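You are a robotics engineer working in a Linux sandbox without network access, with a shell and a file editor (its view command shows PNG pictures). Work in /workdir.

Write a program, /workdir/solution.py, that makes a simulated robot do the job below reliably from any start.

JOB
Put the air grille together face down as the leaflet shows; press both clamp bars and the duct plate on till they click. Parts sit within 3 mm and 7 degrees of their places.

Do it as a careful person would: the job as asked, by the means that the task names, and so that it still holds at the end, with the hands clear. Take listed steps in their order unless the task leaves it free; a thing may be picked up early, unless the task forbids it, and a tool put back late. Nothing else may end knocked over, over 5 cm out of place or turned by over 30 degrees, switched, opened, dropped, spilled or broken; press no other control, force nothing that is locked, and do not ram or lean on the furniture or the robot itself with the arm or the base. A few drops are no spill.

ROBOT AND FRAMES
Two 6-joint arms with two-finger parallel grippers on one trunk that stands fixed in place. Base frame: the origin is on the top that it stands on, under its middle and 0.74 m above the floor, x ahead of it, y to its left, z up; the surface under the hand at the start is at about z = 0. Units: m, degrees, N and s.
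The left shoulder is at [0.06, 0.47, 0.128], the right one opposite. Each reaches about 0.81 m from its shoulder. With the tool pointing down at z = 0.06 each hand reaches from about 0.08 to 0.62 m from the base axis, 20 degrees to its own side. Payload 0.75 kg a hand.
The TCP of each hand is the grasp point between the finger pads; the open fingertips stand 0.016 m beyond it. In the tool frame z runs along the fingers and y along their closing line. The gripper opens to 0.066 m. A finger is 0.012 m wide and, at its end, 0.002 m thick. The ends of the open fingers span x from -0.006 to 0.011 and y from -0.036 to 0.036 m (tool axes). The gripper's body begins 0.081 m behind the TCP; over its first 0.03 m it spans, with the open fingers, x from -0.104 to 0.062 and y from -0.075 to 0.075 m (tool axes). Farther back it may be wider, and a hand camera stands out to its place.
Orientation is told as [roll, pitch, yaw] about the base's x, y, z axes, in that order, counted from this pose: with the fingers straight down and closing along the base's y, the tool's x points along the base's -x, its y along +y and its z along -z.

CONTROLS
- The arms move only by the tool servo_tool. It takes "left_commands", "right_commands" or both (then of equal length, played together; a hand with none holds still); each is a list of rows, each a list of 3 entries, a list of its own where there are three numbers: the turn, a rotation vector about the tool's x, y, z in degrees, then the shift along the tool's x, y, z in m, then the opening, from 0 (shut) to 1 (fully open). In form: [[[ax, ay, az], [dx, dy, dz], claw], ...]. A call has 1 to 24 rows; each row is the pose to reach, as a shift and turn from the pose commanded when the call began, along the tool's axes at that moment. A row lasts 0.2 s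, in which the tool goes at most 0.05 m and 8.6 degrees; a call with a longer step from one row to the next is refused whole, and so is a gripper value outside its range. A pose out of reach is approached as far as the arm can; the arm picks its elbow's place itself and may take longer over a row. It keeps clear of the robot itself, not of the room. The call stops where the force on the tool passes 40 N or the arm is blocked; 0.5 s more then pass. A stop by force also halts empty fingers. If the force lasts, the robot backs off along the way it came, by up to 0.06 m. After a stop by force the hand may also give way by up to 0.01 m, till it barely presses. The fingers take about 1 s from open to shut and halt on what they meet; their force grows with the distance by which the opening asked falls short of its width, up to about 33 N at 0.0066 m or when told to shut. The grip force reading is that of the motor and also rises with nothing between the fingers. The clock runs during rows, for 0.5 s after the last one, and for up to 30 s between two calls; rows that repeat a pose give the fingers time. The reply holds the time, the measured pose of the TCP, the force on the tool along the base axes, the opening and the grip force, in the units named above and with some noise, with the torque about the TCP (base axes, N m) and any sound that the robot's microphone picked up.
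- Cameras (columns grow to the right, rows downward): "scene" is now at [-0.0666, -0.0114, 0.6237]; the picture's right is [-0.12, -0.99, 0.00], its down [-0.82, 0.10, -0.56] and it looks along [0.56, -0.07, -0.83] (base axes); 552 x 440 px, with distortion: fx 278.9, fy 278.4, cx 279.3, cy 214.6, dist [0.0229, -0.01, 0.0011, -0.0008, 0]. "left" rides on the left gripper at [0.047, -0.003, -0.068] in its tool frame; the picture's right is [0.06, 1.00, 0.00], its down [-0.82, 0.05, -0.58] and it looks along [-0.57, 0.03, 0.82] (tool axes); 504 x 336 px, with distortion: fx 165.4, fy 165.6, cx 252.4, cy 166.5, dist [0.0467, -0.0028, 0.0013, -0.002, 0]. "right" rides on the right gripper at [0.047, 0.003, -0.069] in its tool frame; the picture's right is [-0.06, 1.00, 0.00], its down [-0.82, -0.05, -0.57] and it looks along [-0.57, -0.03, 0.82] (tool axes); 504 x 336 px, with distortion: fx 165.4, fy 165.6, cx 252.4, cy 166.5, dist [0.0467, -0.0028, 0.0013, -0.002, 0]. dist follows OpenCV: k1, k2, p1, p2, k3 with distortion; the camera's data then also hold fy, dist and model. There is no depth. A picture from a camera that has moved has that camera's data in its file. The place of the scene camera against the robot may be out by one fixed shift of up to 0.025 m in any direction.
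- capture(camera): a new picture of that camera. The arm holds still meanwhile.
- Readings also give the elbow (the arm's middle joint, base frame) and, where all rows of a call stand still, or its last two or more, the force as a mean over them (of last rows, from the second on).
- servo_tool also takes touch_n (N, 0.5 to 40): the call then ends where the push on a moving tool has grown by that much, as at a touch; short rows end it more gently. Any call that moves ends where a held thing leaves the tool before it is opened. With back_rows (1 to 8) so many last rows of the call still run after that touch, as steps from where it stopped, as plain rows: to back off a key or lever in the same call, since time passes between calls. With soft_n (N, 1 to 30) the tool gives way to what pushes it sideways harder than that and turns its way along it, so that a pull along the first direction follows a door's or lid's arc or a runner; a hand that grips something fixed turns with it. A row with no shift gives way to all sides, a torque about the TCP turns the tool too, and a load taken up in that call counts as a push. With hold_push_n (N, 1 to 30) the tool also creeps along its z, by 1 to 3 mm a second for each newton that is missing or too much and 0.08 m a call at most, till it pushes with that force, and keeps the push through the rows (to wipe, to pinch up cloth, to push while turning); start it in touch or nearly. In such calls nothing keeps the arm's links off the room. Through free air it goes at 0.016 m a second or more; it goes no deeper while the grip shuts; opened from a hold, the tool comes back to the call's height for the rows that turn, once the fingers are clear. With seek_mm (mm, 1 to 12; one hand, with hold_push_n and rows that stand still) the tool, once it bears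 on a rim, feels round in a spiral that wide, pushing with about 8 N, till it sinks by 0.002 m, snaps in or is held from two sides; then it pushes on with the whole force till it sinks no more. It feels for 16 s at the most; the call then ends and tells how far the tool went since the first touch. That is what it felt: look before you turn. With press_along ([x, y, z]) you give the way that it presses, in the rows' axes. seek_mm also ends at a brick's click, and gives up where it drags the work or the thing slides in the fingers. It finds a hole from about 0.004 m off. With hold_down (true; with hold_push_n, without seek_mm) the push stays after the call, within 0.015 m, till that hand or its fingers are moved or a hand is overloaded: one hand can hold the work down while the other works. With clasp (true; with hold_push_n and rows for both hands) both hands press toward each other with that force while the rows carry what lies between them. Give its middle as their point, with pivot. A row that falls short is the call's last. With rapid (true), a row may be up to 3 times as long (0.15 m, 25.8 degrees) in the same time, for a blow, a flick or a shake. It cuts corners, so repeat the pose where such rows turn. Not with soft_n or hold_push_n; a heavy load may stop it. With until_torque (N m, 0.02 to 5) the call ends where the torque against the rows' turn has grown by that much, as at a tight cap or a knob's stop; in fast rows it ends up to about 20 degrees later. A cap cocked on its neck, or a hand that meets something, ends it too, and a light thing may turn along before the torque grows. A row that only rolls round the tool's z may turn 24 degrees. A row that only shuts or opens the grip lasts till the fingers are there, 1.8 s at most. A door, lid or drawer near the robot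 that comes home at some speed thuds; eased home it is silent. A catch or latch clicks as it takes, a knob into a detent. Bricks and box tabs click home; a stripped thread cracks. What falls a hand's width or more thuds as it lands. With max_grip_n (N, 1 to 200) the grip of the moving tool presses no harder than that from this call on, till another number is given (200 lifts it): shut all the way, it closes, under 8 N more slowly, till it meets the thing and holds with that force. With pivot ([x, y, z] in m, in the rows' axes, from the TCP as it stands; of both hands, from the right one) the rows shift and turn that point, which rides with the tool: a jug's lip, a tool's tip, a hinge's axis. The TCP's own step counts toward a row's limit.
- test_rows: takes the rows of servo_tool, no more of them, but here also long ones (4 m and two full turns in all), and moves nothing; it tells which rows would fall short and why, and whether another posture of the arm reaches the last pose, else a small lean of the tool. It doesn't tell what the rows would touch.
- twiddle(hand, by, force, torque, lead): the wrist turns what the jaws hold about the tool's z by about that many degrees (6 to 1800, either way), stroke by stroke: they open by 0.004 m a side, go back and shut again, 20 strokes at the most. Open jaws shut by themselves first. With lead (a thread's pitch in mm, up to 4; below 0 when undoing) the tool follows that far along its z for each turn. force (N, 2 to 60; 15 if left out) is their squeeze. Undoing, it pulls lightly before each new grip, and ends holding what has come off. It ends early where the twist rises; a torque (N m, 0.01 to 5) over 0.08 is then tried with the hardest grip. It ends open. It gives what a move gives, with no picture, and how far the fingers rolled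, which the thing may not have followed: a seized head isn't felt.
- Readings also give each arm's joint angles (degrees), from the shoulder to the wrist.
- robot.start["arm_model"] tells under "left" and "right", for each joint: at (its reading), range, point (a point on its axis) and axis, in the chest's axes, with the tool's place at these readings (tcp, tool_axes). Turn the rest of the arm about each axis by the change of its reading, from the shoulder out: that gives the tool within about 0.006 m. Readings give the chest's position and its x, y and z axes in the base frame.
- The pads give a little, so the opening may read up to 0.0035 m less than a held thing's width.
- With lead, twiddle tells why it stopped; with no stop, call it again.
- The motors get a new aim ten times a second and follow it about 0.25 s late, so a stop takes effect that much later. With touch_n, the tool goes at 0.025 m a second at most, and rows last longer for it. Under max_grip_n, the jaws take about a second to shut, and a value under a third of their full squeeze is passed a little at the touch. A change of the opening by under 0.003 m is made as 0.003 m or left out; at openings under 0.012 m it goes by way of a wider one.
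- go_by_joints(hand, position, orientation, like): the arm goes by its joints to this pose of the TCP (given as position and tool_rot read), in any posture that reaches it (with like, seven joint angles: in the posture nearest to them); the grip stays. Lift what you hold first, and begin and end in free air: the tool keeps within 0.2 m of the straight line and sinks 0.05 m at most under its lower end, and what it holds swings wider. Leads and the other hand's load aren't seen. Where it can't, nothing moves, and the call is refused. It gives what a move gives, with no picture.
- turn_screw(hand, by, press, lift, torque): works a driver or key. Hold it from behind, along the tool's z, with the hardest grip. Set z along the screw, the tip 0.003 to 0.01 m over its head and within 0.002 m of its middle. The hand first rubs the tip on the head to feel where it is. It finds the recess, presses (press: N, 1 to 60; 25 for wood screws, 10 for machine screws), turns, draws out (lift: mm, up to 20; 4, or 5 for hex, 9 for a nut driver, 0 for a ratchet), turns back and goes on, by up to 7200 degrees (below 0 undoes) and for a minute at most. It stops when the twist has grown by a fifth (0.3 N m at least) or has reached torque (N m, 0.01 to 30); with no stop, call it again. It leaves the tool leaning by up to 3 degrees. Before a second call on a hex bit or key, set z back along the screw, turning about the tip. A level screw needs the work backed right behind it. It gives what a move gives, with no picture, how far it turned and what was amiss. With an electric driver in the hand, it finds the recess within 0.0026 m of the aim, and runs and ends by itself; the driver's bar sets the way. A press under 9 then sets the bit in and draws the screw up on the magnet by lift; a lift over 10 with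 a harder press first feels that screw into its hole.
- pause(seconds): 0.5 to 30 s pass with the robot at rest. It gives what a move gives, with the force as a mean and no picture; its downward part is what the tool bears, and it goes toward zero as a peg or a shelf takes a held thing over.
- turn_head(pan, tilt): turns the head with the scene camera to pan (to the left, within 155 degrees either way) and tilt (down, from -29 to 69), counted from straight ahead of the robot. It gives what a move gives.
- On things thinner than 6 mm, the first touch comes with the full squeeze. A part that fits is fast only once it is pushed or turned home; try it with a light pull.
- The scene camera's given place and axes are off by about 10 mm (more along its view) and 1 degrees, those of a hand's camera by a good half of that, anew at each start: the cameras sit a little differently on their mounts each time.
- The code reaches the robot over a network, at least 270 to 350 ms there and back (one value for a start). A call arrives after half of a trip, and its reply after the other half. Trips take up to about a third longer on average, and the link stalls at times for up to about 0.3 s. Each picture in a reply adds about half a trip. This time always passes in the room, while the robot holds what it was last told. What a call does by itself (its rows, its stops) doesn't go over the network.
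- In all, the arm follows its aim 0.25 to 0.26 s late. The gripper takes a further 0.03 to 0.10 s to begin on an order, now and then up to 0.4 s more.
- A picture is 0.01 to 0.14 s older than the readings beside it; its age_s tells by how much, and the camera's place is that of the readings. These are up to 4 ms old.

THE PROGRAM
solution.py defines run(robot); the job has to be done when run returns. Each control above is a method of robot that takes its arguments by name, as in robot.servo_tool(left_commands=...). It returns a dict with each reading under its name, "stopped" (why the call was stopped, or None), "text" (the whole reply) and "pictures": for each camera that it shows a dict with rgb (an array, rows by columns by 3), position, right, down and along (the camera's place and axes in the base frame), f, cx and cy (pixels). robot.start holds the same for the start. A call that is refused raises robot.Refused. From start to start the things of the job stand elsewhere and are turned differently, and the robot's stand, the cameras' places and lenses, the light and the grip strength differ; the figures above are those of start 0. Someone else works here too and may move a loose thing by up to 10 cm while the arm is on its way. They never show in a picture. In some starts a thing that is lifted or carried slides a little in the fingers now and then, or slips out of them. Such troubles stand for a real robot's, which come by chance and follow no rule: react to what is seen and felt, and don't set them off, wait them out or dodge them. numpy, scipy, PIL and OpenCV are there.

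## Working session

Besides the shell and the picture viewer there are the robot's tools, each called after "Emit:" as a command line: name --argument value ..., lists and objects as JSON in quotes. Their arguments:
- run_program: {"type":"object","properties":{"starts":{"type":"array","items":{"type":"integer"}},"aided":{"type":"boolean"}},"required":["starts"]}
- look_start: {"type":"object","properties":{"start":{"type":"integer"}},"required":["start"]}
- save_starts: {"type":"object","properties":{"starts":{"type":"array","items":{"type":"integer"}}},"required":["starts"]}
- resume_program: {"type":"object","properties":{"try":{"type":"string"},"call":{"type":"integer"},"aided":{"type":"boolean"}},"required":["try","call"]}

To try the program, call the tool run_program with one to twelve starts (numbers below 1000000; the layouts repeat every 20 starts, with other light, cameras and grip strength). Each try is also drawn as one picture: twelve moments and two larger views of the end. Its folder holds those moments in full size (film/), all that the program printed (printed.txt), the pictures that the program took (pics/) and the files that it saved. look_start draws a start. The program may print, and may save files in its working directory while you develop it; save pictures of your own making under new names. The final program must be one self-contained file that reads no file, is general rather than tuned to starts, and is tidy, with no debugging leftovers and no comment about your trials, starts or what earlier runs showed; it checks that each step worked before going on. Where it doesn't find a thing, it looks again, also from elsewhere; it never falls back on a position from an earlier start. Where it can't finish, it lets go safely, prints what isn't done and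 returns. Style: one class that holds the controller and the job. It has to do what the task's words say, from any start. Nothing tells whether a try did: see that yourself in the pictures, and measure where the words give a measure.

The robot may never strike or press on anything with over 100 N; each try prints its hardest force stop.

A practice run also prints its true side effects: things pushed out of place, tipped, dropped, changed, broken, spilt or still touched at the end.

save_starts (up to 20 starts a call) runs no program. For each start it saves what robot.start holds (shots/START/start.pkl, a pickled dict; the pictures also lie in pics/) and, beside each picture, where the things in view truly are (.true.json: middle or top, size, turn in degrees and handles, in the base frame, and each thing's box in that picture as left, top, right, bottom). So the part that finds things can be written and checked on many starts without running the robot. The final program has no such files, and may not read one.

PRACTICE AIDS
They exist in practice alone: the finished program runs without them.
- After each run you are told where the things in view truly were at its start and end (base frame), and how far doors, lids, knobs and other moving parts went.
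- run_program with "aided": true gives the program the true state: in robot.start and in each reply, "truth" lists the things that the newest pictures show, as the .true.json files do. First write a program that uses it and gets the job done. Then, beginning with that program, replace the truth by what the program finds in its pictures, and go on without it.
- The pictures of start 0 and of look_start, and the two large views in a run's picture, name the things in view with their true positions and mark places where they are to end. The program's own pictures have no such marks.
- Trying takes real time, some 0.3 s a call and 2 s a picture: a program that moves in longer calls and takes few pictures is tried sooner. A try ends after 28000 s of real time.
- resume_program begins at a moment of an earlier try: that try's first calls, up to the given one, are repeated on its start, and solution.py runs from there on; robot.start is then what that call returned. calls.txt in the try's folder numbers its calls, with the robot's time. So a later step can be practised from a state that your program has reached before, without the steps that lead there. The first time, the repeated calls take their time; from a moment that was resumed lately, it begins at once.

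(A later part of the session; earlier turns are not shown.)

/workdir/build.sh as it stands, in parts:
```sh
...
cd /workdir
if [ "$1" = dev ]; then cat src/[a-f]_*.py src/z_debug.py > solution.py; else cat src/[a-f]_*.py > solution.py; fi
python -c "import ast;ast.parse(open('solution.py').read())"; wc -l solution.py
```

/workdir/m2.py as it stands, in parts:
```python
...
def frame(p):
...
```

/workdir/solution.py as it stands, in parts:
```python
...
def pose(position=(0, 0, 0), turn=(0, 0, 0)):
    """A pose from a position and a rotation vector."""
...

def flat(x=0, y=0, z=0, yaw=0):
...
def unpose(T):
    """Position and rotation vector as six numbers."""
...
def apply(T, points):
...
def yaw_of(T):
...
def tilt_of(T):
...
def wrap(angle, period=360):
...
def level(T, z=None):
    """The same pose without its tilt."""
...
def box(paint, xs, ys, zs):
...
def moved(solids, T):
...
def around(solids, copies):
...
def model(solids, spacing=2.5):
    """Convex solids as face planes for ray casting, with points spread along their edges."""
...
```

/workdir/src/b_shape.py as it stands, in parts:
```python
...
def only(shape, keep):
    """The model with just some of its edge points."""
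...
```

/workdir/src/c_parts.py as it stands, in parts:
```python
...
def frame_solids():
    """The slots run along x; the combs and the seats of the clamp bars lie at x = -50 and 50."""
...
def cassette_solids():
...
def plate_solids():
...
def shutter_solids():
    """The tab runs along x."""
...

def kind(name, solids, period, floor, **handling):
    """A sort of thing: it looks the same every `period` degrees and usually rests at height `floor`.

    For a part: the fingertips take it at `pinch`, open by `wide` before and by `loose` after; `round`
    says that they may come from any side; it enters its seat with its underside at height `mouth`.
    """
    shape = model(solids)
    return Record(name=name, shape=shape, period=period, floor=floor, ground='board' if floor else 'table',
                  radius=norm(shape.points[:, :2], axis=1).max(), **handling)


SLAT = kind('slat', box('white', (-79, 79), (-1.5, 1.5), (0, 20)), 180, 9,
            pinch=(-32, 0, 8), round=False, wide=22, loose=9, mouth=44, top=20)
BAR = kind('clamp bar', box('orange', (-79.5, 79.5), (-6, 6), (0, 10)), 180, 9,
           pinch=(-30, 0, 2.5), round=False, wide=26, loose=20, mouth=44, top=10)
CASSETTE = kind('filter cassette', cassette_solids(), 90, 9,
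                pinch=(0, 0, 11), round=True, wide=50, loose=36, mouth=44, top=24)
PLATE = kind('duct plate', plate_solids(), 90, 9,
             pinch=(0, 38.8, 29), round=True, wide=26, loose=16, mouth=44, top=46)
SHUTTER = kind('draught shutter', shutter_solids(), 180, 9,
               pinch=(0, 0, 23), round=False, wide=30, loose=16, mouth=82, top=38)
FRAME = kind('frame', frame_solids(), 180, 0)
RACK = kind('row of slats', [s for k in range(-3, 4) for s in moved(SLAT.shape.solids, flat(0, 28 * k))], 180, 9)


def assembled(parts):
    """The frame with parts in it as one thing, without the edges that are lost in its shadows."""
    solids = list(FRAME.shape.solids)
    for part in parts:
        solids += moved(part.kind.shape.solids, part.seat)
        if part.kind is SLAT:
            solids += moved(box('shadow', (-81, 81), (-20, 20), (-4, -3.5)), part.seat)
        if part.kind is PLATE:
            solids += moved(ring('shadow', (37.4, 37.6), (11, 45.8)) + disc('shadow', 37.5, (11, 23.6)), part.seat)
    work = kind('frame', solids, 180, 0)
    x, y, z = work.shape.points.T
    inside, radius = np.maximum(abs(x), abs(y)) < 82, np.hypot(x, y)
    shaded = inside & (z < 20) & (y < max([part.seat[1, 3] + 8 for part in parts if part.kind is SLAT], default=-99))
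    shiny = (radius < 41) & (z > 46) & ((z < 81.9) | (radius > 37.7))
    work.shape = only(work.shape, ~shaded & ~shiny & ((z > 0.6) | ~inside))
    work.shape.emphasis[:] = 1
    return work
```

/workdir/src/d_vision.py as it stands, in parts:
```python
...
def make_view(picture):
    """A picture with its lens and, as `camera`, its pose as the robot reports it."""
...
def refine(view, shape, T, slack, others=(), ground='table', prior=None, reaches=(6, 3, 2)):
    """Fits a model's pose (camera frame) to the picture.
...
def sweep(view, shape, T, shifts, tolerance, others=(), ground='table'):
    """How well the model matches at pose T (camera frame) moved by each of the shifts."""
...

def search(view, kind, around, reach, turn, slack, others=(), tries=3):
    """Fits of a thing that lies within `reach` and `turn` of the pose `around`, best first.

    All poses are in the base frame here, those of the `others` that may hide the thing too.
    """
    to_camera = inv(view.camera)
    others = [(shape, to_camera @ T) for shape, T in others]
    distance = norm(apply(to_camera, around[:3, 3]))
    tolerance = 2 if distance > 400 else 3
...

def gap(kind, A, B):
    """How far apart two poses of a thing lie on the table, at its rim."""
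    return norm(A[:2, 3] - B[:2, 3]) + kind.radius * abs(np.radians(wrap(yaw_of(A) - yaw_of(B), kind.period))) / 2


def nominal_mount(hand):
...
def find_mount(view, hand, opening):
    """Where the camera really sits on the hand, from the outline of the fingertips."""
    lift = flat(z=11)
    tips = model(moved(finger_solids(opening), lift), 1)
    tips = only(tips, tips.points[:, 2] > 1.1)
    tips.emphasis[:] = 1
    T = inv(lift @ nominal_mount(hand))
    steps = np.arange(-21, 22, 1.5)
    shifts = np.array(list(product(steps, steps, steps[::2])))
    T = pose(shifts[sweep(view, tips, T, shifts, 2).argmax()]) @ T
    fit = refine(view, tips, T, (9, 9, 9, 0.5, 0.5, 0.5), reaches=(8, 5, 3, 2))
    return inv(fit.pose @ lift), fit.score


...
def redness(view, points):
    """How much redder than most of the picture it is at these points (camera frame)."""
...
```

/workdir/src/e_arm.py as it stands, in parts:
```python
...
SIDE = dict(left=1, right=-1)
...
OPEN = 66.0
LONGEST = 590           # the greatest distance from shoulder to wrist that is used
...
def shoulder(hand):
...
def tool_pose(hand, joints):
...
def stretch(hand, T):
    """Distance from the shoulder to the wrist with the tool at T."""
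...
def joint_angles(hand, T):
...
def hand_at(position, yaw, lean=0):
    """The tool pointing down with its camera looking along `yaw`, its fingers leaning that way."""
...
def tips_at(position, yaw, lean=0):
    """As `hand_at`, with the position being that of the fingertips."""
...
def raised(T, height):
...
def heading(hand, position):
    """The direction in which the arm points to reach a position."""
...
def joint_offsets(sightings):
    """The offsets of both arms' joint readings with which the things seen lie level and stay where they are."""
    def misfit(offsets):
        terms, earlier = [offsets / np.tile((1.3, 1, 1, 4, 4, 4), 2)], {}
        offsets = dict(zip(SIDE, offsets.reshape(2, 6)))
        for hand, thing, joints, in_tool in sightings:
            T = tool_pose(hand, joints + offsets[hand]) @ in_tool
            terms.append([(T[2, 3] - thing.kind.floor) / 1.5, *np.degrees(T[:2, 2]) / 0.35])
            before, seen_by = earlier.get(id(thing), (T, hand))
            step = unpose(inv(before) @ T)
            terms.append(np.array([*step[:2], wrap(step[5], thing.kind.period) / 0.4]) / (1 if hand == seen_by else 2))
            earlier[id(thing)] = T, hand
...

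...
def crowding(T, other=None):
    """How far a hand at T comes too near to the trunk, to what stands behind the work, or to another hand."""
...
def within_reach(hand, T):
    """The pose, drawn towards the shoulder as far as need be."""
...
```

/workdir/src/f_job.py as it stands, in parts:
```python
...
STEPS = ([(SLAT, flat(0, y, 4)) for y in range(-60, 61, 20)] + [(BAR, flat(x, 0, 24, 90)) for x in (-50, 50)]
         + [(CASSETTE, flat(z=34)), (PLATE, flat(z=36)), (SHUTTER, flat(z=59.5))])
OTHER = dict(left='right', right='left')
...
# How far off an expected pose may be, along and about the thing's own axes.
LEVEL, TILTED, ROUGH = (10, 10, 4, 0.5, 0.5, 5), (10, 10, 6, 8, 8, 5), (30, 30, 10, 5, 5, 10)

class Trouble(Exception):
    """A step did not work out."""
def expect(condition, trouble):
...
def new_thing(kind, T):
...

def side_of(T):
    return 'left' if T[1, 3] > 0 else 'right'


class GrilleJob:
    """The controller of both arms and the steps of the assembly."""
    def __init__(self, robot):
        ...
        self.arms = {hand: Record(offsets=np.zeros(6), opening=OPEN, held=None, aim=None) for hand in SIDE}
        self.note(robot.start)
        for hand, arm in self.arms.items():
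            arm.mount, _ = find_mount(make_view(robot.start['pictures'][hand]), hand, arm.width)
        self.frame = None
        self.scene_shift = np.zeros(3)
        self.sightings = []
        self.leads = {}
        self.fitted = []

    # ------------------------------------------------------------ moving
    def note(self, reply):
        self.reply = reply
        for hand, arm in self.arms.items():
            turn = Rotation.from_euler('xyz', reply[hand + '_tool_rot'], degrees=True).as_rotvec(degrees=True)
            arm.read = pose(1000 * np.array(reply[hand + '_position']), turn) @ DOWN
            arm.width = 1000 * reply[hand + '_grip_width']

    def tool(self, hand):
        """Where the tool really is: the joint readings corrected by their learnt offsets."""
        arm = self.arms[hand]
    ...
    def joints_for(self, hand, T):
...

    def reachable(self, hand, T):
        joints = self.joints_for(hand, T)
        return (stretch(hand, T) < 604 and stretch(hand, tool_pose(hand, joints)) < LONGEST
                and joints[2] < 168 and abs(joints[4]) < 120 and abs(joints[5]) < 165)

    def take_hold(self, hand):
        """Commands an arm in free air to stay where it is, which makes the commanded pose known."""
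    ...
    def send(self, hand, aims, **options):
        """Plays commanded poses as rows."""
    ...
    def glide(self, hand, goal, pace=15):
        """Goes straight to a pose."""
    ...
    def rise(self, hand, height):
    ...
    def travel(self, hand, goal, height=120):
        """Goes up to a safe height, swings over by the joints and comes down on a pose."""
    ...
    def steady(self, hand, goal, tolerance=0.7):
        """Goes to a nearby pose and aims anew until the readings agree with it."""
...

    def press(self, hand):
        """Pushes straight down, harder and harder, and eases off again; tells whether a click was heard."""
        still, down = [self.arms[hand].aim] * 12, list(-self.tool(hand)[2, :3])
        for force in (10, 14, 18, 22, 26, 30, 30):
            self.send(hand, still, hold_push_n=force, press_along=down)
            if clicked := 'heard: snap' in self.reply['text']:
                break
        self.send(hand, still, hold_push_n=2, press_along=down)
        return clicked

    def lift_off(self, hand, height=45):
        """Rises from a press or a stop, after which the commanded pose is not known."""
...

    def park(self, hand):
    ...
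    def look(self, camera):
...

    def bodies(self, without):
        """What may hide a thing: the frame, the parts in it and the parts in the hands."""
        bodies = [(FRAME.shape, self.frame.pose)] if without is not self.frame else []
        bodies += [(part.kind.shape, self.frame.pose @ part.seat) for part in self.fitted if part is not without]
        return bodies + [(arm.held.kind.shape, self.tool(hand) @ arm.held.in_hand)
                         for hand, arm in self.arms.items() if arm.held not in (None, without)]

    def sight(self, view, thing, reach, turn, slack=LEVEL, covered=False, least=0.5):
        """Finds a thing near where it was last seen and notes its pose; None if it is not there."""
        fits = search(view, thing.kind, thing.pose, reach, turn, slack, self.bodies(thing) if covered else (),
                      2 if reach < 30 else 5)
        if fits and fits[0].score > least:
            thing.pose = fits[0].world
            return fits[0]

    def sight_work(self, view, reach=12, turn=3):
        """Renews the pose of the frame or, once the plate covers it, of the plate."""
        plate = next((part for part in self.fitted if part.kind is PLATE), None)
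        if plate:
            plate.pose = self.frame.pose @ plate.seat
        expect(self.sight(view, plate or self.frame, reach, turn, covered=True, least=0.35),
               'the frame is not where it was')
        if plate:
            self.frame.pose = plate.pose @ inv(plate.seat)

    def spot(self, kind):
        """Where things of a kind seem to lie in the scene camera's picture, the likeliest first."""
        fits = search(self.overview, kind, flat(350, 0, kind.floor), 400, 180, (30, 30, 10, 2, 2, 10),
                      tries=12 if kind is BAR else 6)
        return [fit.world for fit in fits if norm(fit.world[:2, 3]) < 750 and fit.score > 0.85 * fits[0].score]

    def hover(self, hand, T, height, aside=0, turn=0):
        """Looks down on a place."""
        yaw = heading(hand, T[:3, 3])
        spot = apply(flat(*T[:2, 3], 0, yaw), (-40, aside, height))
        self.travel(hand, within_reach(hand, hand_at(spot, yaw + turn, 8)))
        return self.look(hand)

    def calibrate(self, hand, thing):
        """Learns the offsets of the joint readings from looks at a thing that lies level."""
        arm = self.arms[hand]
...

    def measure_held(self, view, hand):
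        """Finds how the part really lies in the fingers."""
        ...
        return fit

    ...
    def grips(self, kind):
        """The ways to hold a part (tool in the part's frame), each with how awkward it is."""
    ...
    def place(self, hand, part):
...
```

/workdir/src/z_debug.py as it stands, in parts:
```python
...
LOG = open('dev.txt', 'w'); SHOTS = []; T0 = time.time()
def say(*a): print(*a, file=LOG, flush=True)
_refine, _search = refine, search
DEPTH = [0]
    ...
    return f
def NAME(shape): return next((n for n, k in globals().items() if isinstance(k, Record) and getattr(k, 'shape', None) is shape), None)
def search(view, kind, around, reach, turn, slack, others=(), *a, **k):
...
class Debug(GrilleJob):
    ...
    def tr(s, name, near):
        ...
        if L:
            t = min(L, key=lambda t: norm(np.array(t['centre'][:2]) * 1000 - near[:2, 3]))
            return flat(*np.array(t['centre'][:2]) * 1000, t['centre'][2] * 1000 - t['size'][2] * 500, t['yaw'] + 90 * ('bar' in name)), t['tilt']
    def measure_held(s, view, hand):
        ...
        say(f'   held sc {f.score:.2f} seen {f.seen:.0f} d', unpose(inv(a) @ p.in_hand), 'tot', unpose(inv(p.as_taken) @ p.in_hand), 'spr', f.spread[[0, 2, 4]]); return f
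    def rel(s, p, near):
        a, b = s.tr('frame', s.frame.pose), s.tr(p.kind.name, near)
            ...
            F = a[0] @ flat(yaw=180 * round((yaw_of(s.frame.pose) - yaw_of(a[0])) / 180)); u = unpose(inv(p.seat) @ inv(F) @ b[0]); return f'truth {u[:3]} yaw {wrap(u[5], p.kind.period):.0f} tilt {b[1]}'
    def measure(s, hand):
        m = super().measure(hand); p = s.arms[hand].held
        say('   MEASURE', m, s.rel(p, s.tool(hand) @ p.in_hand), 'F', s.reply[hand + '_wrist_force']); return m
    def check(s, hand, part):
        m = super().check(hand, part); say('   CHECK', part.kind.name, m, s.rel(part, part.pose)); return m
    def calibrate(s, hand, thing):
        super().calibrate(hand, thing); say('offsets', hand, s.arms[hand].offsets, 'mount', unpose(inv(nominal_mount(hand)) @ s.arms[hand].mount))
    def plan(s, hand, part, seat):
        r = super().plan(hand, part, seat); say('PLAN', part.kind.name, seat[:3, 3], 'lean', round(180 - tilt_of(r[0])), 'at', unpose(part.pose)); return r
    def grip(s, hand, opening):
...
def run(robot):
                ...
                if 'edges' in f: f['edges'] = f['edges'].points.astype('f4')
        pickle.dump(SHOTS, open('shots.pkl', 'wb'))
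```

```bash
cd /workdir && python - <<'E'
p='src/d_vision.py';s=open(p).read()
a=s.index('def search(');b=s.index('def gap(')
s=s[:a]+'''def search(view, kind, around, reach, turn, slack, others=(), tries=2, heights=(0,)):
    """Fits of a thing that lies within `reach` and `turn` of the pose `around`, best first.

    All poses are in the base frame here, those of the `others` that may hide the thing too.
    """
    to_camera = inv(view.camera)
    others = [(shape, to_camera @ T) for shape, T in others]
    distance = norm(apply(to_camera, around[:3, 3]))
    tolerance = 2 if distance > 400 else 3
    step = tolerance * distance / view.focal[0]
    tiles = int(np.ceil(reach / (0.25 * distance)))
    grid = np.linspace(-1, 1, 2 * int(np.ceil(reach / tiles / step)) + 1) * reach / tiles
    shifts = np.array(list(product(grid, grid, heights)))
    middles = (2 * np.arange(tiles) + 1) * reach / tiles - reach
    turn = min(turn, kind.period / 2)
    yaws = np.linspace(-turn, turn, 1 + 2 * int(turn / min(np.degrees(2 * step / kind.radius), 15) + 0.7))
    candidates = []
    for x, y, yaw in product(middles, middles, yaws if len(yaws) > 1 else [0]):
        T = flat(x + around[0, 3], y + around[1, 3], 0, yaw) @ flat(*-around[:2, 3]) @ around
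        scores = sweep(view, kind.shape, to_camera @ T, shifts @ to_camera[:3, :3].T, tolerance, others, kind.ground)
        candidates += [(scores[i], pose(shifts[i]) @ T) for i in np.argsort(-scores)[:40]]
    starts = []
    for score, T in sorted(candidates, key=lambda c: -c[0]):
        if len(starts) < tries and score > 0.15 and all(gap(kind, T, S) > 4 * step for S in starts):
            starts.append(T)
    near = reach <= 15
    if near:
        starts += [around @ flat(x) for x in ((0, -5, 5) if kind.slim else (0,))]
    fits = [refine(view, kind.shape, to_camera @ T, slack, others, kind.ground, to_camera @ (around if near else T),
                   reaches=(2 * tolerance + 1, 4, 3, 2)) for T in starts]
    for fit in fits:
        fit.world = view.camera @ fit.pose
    distinct = []
    for fit in sorted(fits, key=lambda fit: 0.004 * near * gap(kind, fit.world, around) - fit.score):
        if kind is BAR and redness(view, apply(fit.pose, [(x, 0, 10) for x in range(-70, 71, 10)])) < 0.42:
            continue
        if all(gap(kind, fit.world, better.world) > 8 for better in distinct):
            distinct.append(fit)
    return distinct


'''+s[b:]
s=s.replace("    return inv(fit.pose @ lift), fit.score","    return inv(fit.pose @ lift)")
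open(p,'w').write(s)
p='src/c_parts.py';s=open(p).read()
a=s.index('def kind(');b=s.index('def assembled')
s=s[:a]+'''def kind(name, solids, period, floor, **handling):
    """A sort of thing: it looks the same every `period` degrees and usually rests at height `floor`.

    The fingertips take it at `pinch`, from directions `every` so many degrees, open by `wide` before and
    by `loose` after; they then read about `thick`. It enters its seat with its underside at height `mouth`.
    """
    shape = model(solids)
    size = np.ptp(shape.points, axis=0)
    return Record(name=name, shape=shape, period=period, floor=floor, ground='board' if floor else 'table',
                  radius=norm(shape.points[:, :2], axis=1).max(), top=size[2], slim=size[0] > 5 * size[1], **handling)


SLAT = kind('slat', box('white', (-79, 79), (-1.5, 1.5), (0, 20)), 180, 9,
            pinch=(-32, 0, 8), every=180, wide=22, loose=9, thick=1.8, mouth=44)
BAR = kind('clamp bar', box('orange', (-79.5, 79.5), (-6, 6), (0, 10)), 180, 9,
           pinch=(-30, 0, 2.5), every=180, wide=26, loose=20, thick=10.7, mouth=44)
CASSETTE = kind('filter cassette', cassette_solids(), 90, 9,
                pinch=(0, 0, 11), every=15, wide=50, loose=36, thick=20.6, mouth=44)
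PLATE = kind('duct plate', plate_solids(), 90, 9,
             pinch=(0, 38.8, 29), every=15, wide=26, loose=16, thick=2.2, mouth=44)
SHUTTER = kind('draught shutter', shutter_solids(), 180, 9,
               pinch=(0, 0, 23), every=180, wide=30, loose=16, thick=3.8, mouth=82)
FRAME = kind('frame', frame_solids(), 180, 0, pinch=(0, 82, 32), every=90, wide=24, loose=20, thick=3)
RACK = kind('row of slats', [s for k in range(-3, 4) for s in moved(SLAT.shape.solids, flat(0, 28 * k))], 180, 9)


'''+s[b:]
s=s.replace('''    work = kind('frame', solids, 180, 0)
    x, y, z = work.shape.points.T''','''    shape = model(solids)
    shape.emphasis[:] = 1
    x, y, z = shape.points.T''').replace('''    work.shape = only(work.shape, ~shaded & ~shiny & ((z > 0.6) | ~inside))
    work.shape.emphasis[:] = 1
    return work''','''    return Record(**{**vars(FRAME), 'shape': only(shape, ~shaded & ~shiny & ((z > 0.6) | ~inside))})''')
open(p,'w').write(s)
p='src/e_arm.py';s=open(p).read()
s=s.replace("np.tile((1.3, 1, 1, 4, 4, 4), 2)","np.tile((1.7, 1, 1, 4, 4, 4), 2)")
s=s.replace("terms.append(np.array([*step[:2], wrap(step[5], thing.kind.period) / 0.4]) / (1 if hand == seen_by else 2))","step[5] = wrap(step[5], thing.kind.period)\n            terms.append(step[[0, 1, 5]] / ((1, 1, 0.4) if hand == seen_by else (3, 3, 2)))")
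open(p,'w').write(s)

p='src/f_job.py';s=open(p).read()
s=s.replace("LEVEL, TILTED, ROUGH = (10, 10, 4, 0.5, 0.5, 5), (10, 10, 6, 8, 8, 5), (30, 30, 10, 5, 5, 10)","LEVEL, TILTED, ROUGH = (10, 10, 3, 0.3, 0.3, 5), (10, 10, 6, 8, 8, 5), (30, 30, 10, 5, 5, 10)")
s=s.replace("arm.mount, _ = find_mount","arm.mount = find_mount")
s=s.replace('''        self.leads = {}
        self.fitted = []
''','''        self.leads = {kind.name: [] for kind, _ in STEPS}
        self.fitted = []
        self.clicked = False
''')
s=s.replace('''        self.reply = reply
''','''        self.reply = reply
        self.clicked = self.clicked or 'heard' in reply['text'] and 'snap' in reply['text']
''')
s=s.replace('''        self.note(robot.start)
        for hand, arm in self.arms.items():
            arm.mount = find_mount(make_view(robot.start['pictures'][hand]), hand, arm.width)
''','').replace('''        self.clicked = False
''','''        self.clicked = False
        self.note(robot.start)
        for hand, arm in self.arms.items():
            arm.mount = find_mount(make_view(robot.start['pictures'][hand]), hand, arm.width)
''',1)
a=s.index('    def press(');b=s.index('    def lift_off')
s=s[:a]+'''    def press(self, hand):
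        """Pushes straight down, harder and harder until a click is heard, and eases off again."""
        still, down = [self.arms[hand].aim] * 12, list(-self.tool(hand)[2, :3])
        for force in (10, 14, 18, 22, 26, 30, 30):
            if not self.clicked:
                self.send(hand, still, hold_push_n=force, press_along=down)
        self.send(hand, still, hold_push_n=2, press_along=down)

'''+s[b:]
a=s.index('    def bodies(')
s=s[:a]+'''    def bodies(self, without):
        """What may hide a thing: the frame with the parts in it, and the parts in the hands."""
        return [(thing.kind.shape, thing.pose) for thing in [self.frame] + [arm.held for arm in self.arms.values()]
                if thing not in (None, without)]

    def sight(self, view, thing, reach, turn, slack=LEVEL, least=0.5, heights=(0,)):
        """Finds a thing near where it was last seen and notes its pose; None if it is not there."""
        fits = search(view, thing.kind, thing.pose, reach, turn, slack, self.bodies(thing), 2 if reach < 30 else 6,
                      heights)
        for fit in fits:
            if fit.score > least and not self.is_fitted(thing.kind, fit.world):
                thing.pose = fit.world
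                return fit

    def is_fitted(self, kind, T):
        return any(part.kind is kind and norm((inv(self.frame.pose @ part.seat) @ T)[1:3, 3]) < 8
                   and gap(kind, self.frame.pose @ part.seat, T) < 30 for part in self.fitted)

    def sight_frame(self, view, reach=9, turn=2):
        self.frame.pose = level(self.frame.pose)
        expect(self.sight(view, self.frame, reach, turn, least=0.45), 'the frame is not where it was')

    def spot(self, kind):
        """Where things of a kind seem to lie in the scene camera's picture, the likeliest first."""
        fits = search(self.overview, kind, flat(350, 0, kind.floor), 400, 180, (30, 30, 10, 2, 2, 10),
                      tries=12 if kind.slim else 6)
        return [level(fit.world, kind.floor) for fit in fits
                if norm(fit.world[:2, 3]) < 750 and fit.score > 0.85 * fits[0].score]

    def hover(self, hand, T, height, aside=0, turn=0):
        """Looks down on a place."""
        yaw = heading(hand, T[:3, 3])
        spot = apply(flat(*T[:2, 3], 0, yaw), (-40, aside, height))
        self.arms[hand].opening = OPEN
        self.travel(hand, within_reach(hand, hand_at(spot, yaw + turn, 8)))
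        return self.look(hand)

    def calibrate(self, hand, thing):
        """Learns the offsets of the joint readings from looks at a thing that lies level."""
        arm = self.arms[hand]
        for stand, reach in (((190, 50, -20), 55), ((150, -50, 20), 35)):
            view = self.hover(hand, thing.pose, *stand)
            thing.pose = level(thing.pose, thing.kind.floor)
            fit = self.sight(view, thing, reach, 9, ROUGH)
            expect(fit, f'the {thing.kind.name} is not where it was')
            self.sightings.append((hand, thing, joint_angles(hand, arm.read), arm.mount @ fit.pose))
            for side, offsets in joint_offsets(self.sightings).items():
                self.arms[side].offsets = offsets
            thing.pose = level(self.tool(hand) @ arm.mount @ fit.pose, thing.kind.floor)

    def get_bearings(self):
        """Finds the frame and the slats, and learns the errors of both arms and of the scene camera."""
        self.overview = self.look('scene')
        roughly = self.spot(FRAME)[0]
        self.frame = new_thing(FRAME, roughly)
        cassette, rack = (new_thing(kind, self.spot(kind)[0]) for kind in (CASSETTE, RACK))
        self.calibrate('right', self.frame)
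        cassette.pose = pose(self.frame.pose[:3, 3] - roughly[:3, 3]) @ cassette.pose
        self.calibrate('right', cassette)
        self.park('right')
        self.calibrate('left', self.frame)
        self.scene_shift = self.frame.pose[:3, 3] - roughly[:3, 3]
        self.overview.camera[:3, 3] += self.scene_shift
        rack.pose = pose(self.scene_shift) @ rack.pose
        self.calibrate('left', rack)
        self.leads[SLAT.name] = sorted((rack.pose @ flat(0, 28 * k) for k in range(-3, 4)), key=lambda T: T[0, 3])
        self.leads[CASSETTE.name] = [cassette.pose]

    def measure_held(self, view, hand, afresh):
        """Finds how the part really lies in the fingers; `afresh` if it may have slid."""
        part, mount = self.arms[hand].held, self.arms[hand].mount
        others = [(self.frame.kind.shape, inv(view.camera) @ self.frame.pose)]
        along = 3 if afresh else 0.7
        slack = (along, 0.5, 0.8, 0.5, 1, 0.8) if part.kind.slim else (along, 1, 2, 2, 2, 3)

        def best(slides):
            fits = [refine(view, part.kind.shape, inv(mount) @ slide @ part.as_taken, slack, others,
                           reaches=(8, 5, 3, 2) if afresh else (4, 3, 2)) for slide in slides]
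            return max(zip(fits, slides), key=lambda pair: pair[0].score - 0.005 * norm(unpose(pair[1])))[0]

        fit = best([pose((x, 0, 0)) for x in ((0, -5, 5, -10, 10) if afresh else (0,))])
        if afresh and fit.score < 0.55:
            fit = best([pose((x, 0, 12 + z), (0, pitch, 0)) @ pose((0, 0, -12))
                        for x, z, pitch in product((0, -6, 6), (0, 5), (0, -6, 6, -13, 13))])
        expect(fit.score > 0.35, f'the {part.kind.name} has slid in the fingers')
        part.in_hand = mount @ fit.pose
        if afresh:
            part.as_taken = part.in_hand

    def measure(self, hand, afresh=False):
        """How far the held part is from its seat. A part that hides the frame is watched by the other hand."""
        part = self.arms[hand].held
        if part.kind in (CASSETTE, PLATE):
            view = self.look(OTHER[hand])
            self.sight_frame(view)
            expect(self.sight(view, part, 15, 6 if afresh else 2, (10, 10, 6, 3, 3, 5), least=0.45)
                   or self.sight(view, part, 25, 15, TILTED, 0.45, (0, -8)), f'the {part.kind.name} has slid')
            part.in_hand = inv(self.tool(hand)) @ part.pose
        else:
            view = self.look(hand)
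            self.sight_frame(view, 12 if afresh else 5)
            self.measure_held(view, hand, afresh)
        return self.off_seat(part, self.tool(hand) @ part.in_hand)

    def off_seat(self, part, T):
        return unpose(inv(self.frame.pose @ part.seat) @ T)

    # ------------------------------------------------------------ planning

    def strain(self, hand, T, other=None):
        """How awkward a pose is for an arm; infinite if it is out of reach."""
        if not self.reachable(hand, T):
            return np.inf
        return 0.4 * max(stretch(hand, T) - 560, 0) + 0.07 * abs(joint_angles(hand, T)[5]) + crowding(T, other)

    def plan(self, hand, thing, goals, other=None):
        """The best grip on a thing (tool in its frame) for taking it to one of the goals, and that goal's index."""
        options = []
        for cost, grip in grips(thing.kind):
            cost += self.strain(hand, raised(thing.pose @ grip, 25))
            if cost < np.inf:
                options += [(cost + self.strain(hand, goal @ grip, other), grip, k) for k, goal in enumerate(goals)]
        cost, grip, index = min(options, key=lambda option: option[0], default=(np.inf, None, None))
        expect(cost < np.inf, f'the {thing.kind.name} or its place is out of reach')
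        return grip, index

    def plan_for(self, hand, part, seat):
        """The grip for a part; also settles which way round it is to lie in its seat."""
        kind = part.kind
        seats = [seat @ flat(yaw=turn) for turn in range(0, 360, kind.period)]
        goals = [raised(self.frame.pose @ T, kind.mouth + 10 - seat[2, 3]) for T in seats]
        grip, index = self.plan(hand, part, goals, self.lookout(OTHER[hand]) if kind in (CASSETTE, PLATE) else None)
        part.seat = seats[index]
        return grip

    def lookout(self, hand):
        """The pose from which a hand's camera sees the frame over a corner."""
        centre = self.frame.pose[:3, 3]
        yaw = heading(hand, centre)
        yaw += np.clip(wrap(yaw_of(self.frame.pose) + 45 - yaw, 90), -25, 25)
        return hand_at(apply(flat(*centre[:2], 0, yaw), (-165, 0, 135)), yaw, 35)

    def seats_in_reach(self, frame, spare):
        """Whether all seats still to fill could be reached, with some length of arm to `spare`."""
        for kind, seat in STEPS[len(self.fitted):]:
            hand = 'right' if kind in (CASSETTE, PLATE) else 'left'
            mouth = raised(frame @ seat, kind.mouth + 10 - seat[2, 3])
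            if not any(self.reachable(hand, mouth @ grip, spare) for _, grip in grips(kind)[::-1]):
                return False
        return True

    # ------------------------------------------------------------ handling

    def grasp(self, hand, thing, grip, slack):
        """Comes down on a thing, looking once more from close by, and shuts the fingers on it."""
        arm, kind = self.arms[hand], thing.kind
        clear = kind.top - kind.pinch[2] + 6
        arm.opening = kind.wide if kind.slim else max(kind.wide, 40)
        self.travel(hand, raised(thing.pose @ grip, clear), min(self.tool(hand)[2, 3] - 10, 120))
        expect(self.sight(self.look(hand), thing, 6, 2, slack, 0.45), f'the {kind.name} is not where it was')
        arm.opening = kind.wide
        self.steady(hand, raised(thing.pose @ grip, clear), 1.5)
        self.steady(hand, thing.pose @ grip, 1)
        seen = inv(self.tool(hand)) @ thing.pose
        self.grip(hand, 0)
        if abs(arm.width - kind.thick) > 1.5:
            self.grip(hand, kind.wide)
            raise Trouble(f'the fingers missed the {kind.name}')
        # Shutting centres the thing between the pads and turns it parallel to them.
        tips = pose((3, 0, 16))
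        miss = unpose(inv(tips) @ seen @ grip @ tips)
        thing.in_hand = thing.as_taken = tips @ pose(miss[:3] * (1, 0, 1), miss[3:] * (0, 1, 0)) @ inv(grip @ tips)
        thing.home = thing.pose
        arm.held = thing

    def release(self, hand):
        arm = self.arms[hand]
        kind, arm.held = arm.held.kind, None
        self.grip(hand, kind.loose)

    def shift_frame(self):
        """Slides the frame as little as is needed to bring all of its seats within reach."""
        start = level(self.frame.pose)
        if self.seats_in_reach(start, 0 if self.fitted else 6):
            return
        corners = list(product((-105, 105), (-105, 105), (0,)))

        def bother(T):
            """The boards lie close by on both sides, so going sideways counts for more."""
            before, after = apply(start, corners)[:, 1], apply(T, corners)[:, 1]
            return gap(FRAME, start, T) + 3 * max(after.max() - before.max(), before.min() - after.min(), 0)

        goals = sorted((flat(x, y) @ start @ flat(yaw=yaw) for x, y, yaw in
                        product(range(-100, 1, 10), range(-90, 91, 10), range(-25, 26, 5))), key=bother)
        goal = next((T for T in goals if self.seats_in_reach(T, 12)), None)
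        expect(goal is not None, 'the frame is out of reach')
        hand = min(SIDE, key=lambda side: norm(start[:3, 3] - shoulder(side)))
        self.park(OTHER[hand])
        self.sight_frame(self.hover(hand, start, 150))
        self.grasp(hand, self.frame, self.plan(hand, self.frame, [raised(goal, 25)])[0], LEVEL)
        self.glide(hand, level(goal, self.frame.pose[2, 3]) @ inv(self.frame.in_hand), 5)
        self.release(hand)
        self.rise(hand, 45)
        self.sight_frame(self.hover(hand, goal, 150), 15, 5)

    def find(self, kind, seat):
        """A loose part of this kind and the hand that is to take it, which has seen it from above."""
        leads = self.leads[kind.name]
        if not leads:
            leads += self.spot(kind)
        expect(leads, f'no {kind.name} is in sight')
        part = new_thing(kind, leads.pop(0))
        hand = side_of(part.pose)
        if kind in (CASSETTE, PLATE):
            self.watch(OTHER[hand])
        else:
            self.park(OTHER[hand])
        grip = self.plan_for(hand, part, seat)
        self.arms[hand].opening = kind.wide if kind is SLAT else OPEN
        self.travel(hand, within_reach(hand, part.pose @ grip @ pose((0, 0, -60))))
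        least = 0.72 if kind.slim else 0.55
        if not self.sight(self.look(hand), part, 12 if kind is SLAT else 20, 90 if kind is SHUTTER else 8,
                          LEVEL if kind.slim else TILTED, least, (0, -8)):
            expect(self.sight(self.hover(hand, part.pose, 190), part, 120, 180, TILTED, least, (0, -8)),
                   f'the {kind.name} is not where it was')
            leads.insert(0, part.pose)
            return self.find(kind, seat)
        return hand, part

    def pick(self, hand, part, seat):
        if part.kind.slim:
            part.pose = level(part.pose)
        self.leads[part.kind.name].insert(0, part.pose)
        self.grasp(hand, part, self.plan_for(hand, part, seat), LEVEL if part.kind.slim else TILTED)
        self.leads[part.kind.name].pop(0)
        self.clicked = False
        self.rise(hand, 30)

    def watch(self, hand):
        self.arms[hand].opening = OPEN
        self.travel(hand, self.lookout(hand), 150)
        self.sight_frame(self.look(hand), 15, 4)

    def above(self, part, height):
        """The tool's pose for holding a part over its seat with its underside at a height."""
        return self.frame.pose @ raised(part.seat, height - part.seat[2, 3]) @ inv(part.in_hand)

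    def lower_in(self, hand, part):
        """Lines the held part up over its seat and lowers it in."""
        kind, depth = part.kind, part.seat[2, 3] + (part.kind in (BAR, PLATE))
        # Held a little ahead, the part leaves the near rim in view and shows its own near end well.
        first = self.above(part, kind.mouth + 18) @ pose((0 if kind in (CASSETTE, PLATE) else -12, 0, 0))
        self.travel(hand, within_reach(hand, first), first[2, 3] + 7)
        self.measure(hand, afresh=True)
        for _ in range(4):
            self.steady(hand, self.above(part, kind.mouth + 4))
            miss = self.measure(hand)
            if abs(miss[:2]).max() < 0.9 and abs(miss[5]) < (2 if kind is SHUTTER else 0.6):
                break
        self.glide(hand, self.above(part, kind.mouth - 3), 4)
        if kind.slim:
            self.measure(hand)
        if kind is SLAT:
            self.steady(hand, self.above(part, 19))
        self.glide(hand, self.above(part, depth), 5)
        miss = self.measure(hand)
        expect(miss[2] < 4.5 and abs(miss[3:5]).max() < 4, f'the {kind.name} did not go in')

    def press_home(self, hand, part):
        """Presses a part until it clicks; a bar is first gripped nearer to its middle."""
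        arm = self.arms[hand]
        if part.kind is BAR:
            self.grip(hand, BAR.loose)
            part.in_hand = part.in_hand @ flat(20 * np.sign(inv(part.in_hand)[0, 3]))
            self.steady(hand, self.above(part, part.seat[2, 3] + 1), 1)
            self.grip(hand, 0)
        try:
            self.press(hand)
        finally:
            if self.clicked:
                self.release(hand)
        expect(self.clicked, f'the {part.kind.name} did not click')
        self.lift_off(hand)

    def check(self, hand, part):
        """Looks whether a part sits in its seat."""
        self.arms[hand].opening = OPEN
        self.glide(hand, within_reach(hand, self.tool(hand) @ pose((-10, 0, 0))))
        view = self.look(hand)
        work = new_thing(assembled(self.fitted + [part]), level(self.frame.pose))
        fits = search(view, work.kind, work.pose, 9, 2, LEVEL)
        expect(fits and fits[0].score > 0.45, 'the frame is not where it was')
        self.frame.pose = fits[0].world
        part.pose = self.frame.pose @ part.seat
        slack = (0.7, 0.7, 1, 1, 0.7, 0.5) if part.kind.slim else (3, 3, 3, 3, 3, 5)
        found = self.sight(view, part, 1, 0, slack)
        expect(found and (abs(self.off_seat(part, part.pose)) < (3, 3, 4, 5, 5, 6)).all(),
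               f'the {part.kind.name} is not in its seat')
        self.fitted.append(part)
        self.frame.kind = work.kind

    def put_back(self, hand):
        """Sets the held part down where it was taken from."""
        part = self.arms[hand].held
        goal = part.home @ inv(part.as_taken)
        self.travel(hand, within_reach(hand, raised(goal, 25)), goal[2, 3] + part.kind.mouth + 16)
        self.steady(hand, raised(goal, 12))
        self.glide(hand, goal, 5)
        self.release(hand)
        self.leads[part.kind.name].insert(0, part.home)
        self.rise(hand, 45)

    def recover(self):
        """Gets both hands free and into the open."""
        for hand, arm in self.arms.items():
            if arm.held and arm.width < arm.held.kind.thick - 1.2:
                self.leads[arm.held.kind.name].insert(0, level(arm.held.pose, arm.held.kind.floor))
                arm.held = None
            if self.tool(hand)[2, 3] < 130:
                self.lift_off(hand, 50)
            self.take_hold(hand)
            if arm.held:
                self.put_back(hand)

    def fit(self, kind, seat):
        for _ in range(4):
            try:
                self.shift_frame()
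                hand, part = self.find(kind, seat)
                self.pick(hand, part, seat)
                self.lower_in(hand, part)
                if kind in (BAR, PLATE):
                    self.press_home(hand, part)
                else:
                    self.release(hand)
                    self.rise(hand, 45)
                return self.check(hand, part)
            except Trouble as trouble:
                print(f'{kind.name}: {trouble}')
                self.recover()
        raise Trouble(f'a {kind.name} could not be fitted')

    def run(self):
        for hand in SIDE:
            self.take_hold(hand)
            self.park(hand)
        self.get_bearings()
        for kind, seat in STEPS:
            self.fit(kind, seat)
        for hand in SIDE:
            self.park(hand)


def run(robot):
    GrilleJob(robot).run()
'''
s=s.replace('''            arm.width = 1000 * reply[hand + '_grip_width']
''','''            arm.width = 1000 * reply[hand + '_grip_width']
            if arm.held:
                arm.held.pose = self.tool(hand) @ arm.held.in_hand
''')
s=s.replace('''    def reachable(self, hand, T):
        joints = self.joints_for(hand, T)
        return (stretch(hand, T) < 604 and stretch(hand, tool_pose(hand, joints)) < LONGEST
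                and joints[2] < 168 and abs(joints[4]) < 120 and abs(joints[5]) < 165)''','''    def reachable(self, hand, T, spare=0):
        if stretch(hand, T) > 604 - spare:
            return False
        joints = self.joints_for(hand, T)
        return (stretch(hand, tool_pose(hand, joints)) < LONGEST - spare
                and joints[2] < 168 and abs(joints[4]) < 120 and abs(joints[5]) < 165)''')
s=s.replace('''def side_of(T):''','''def grips(kind):
    """The ways to hold a thing (tool in the thing's frame), each with how awkward it is."""
    if not hasattr(kind, 'grips'):
        kind.grips = []
        for lean, yaw, side in product(range(0, 26, 5), range(0, 360, kind.every), (1, -1) if kind.pinch[1] else (1,)):
            grip = tips_at(np.multiply(kind.pinch, (1, side, 1)), 0, lean)
            end_unseen = max((grip @ nominal_mount('left'))[0, 3] + 87, 0) if kind.slim else 0
            kind.grips.append((lean + 3 * end_unseen, flat(yaw=yaw) @ grip))
    return kind.grips


def side_of(T):''')
open(p,'w').write(s)

p='src/z_debug.py';s=open(p).read()
a=s.index('    def measure_held');b=s.index('    def rel(')
s=s[:a]+'''    def measure_held(s, view, hand, afresh):
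        p = s.arms[hand].held; a = p.in_hand; n = len(view.fits)
        try: super().measure_held(view, hand, afresh)
        finally:
            L = view.fits[n:]; f = min(L, key=lambda e: norm(s.arms[hand].mount @ e[1].pose - p.in_hand)); view.fits[n:] = [f]; f = f[1]
            say(f'   held sc {f.score:.2f} seen {f.seen:.0f} d', unpose(inv(a) @ p.in_hand), 'spr', f.spread[[0, 2, 4]], [round(float(e[1].score), 2) for e in L[1:]] or '')
'''+s[b:]
s=s.replace("def measure(s, hand):\n        m = super().measure(hand)","def measure(s, hand, afresh=False):\n        m = super().measure(hand, afresh)")
s=s.replace("m = super().check(hand, part); say('   CHECK', part.kind.name, m, s.rel(part, part.pose)); return m","try: super().check(hand, part)\n        finally: say('   CHECK', part.kind.name, s.off_seat(part, part.pose), s.rel(part, part.pose))")
s=s.replace("def plan(s, hand, part, seat):\n        r = super().plan(hand, part, seat); say('PLAN', part.kind.name, seat[:3, 3], 'lean', round(180 - tilt_of(r[0])), 'at', unpose(part.pose)); return r","def plan(s, hand, part, goals, *a):\n        r = super().plan(hand, part, goals, *a); say('PLAN', part.kind.name, len(s.fitted), 'lean', round(180 - tilt_of(r[0])), 'at', unpose(part.pose), 'to', unpose(goals[r[1]])[[0, 1, 5]]); return r")
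s=s.replace("isinstance(k, Record) and getattr(k, 'shape', None) is shape), None)","isinstance(k, Record) and getattr(k, 'shape', None) is shape), 'FRAME')")
s=s.replace("key=lambda t: norm(np.array(t['centre'][:2]) * 1000 - near[:2, 3]))","key=lambda t: norm(np.array(t['centre']) * 1000 - near[:3, 3] - (0, 0, 8)))")
s=s.replace("t['centre'][2] * 1000 - t['size'][2] * 500, t['yaw']","t['centre'][2] * 1000 - t['size'][2] * 500, t['yaw']")
s=s.replace("_refine, _search = refine, search","_print = print\ndef say(*a): _print(*a, file=LOG, flush=True)\ndef print(*a): _print(*[str(x)[:110] for x in a]); say('TROUBLE', *a)\n_refine, _search = refine, search").replace("def say(*a): print(*a, file=LOG, flush=True)\n","")
s=s.replace("shots.pkl', 'wb'))","shots.pkl', 'wb'))\n        say('END', len(job.fitted))")
open(p,'w').write(s)
E
./build.sh dev; python -c "
exec(open('/workdir/solution.py').read().split('# ---- development')[0])
for k in (SLAT,BAR,CASSETTE,PLATE,SHUTTER,FRAME,RACK): print(k.name,k.top,k.slim,len(grips(k)) if k is not RACK else '')"
```

```text
1222 solution.py
slat 20.0 True 12
clamp bar 10.0 True 12
filter cassette 24.0 False 144
duct plate 46.0 False 288
draught shutter 38.0 False 12
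frame 44.0 False 48
row of slats 20.0 False 
```

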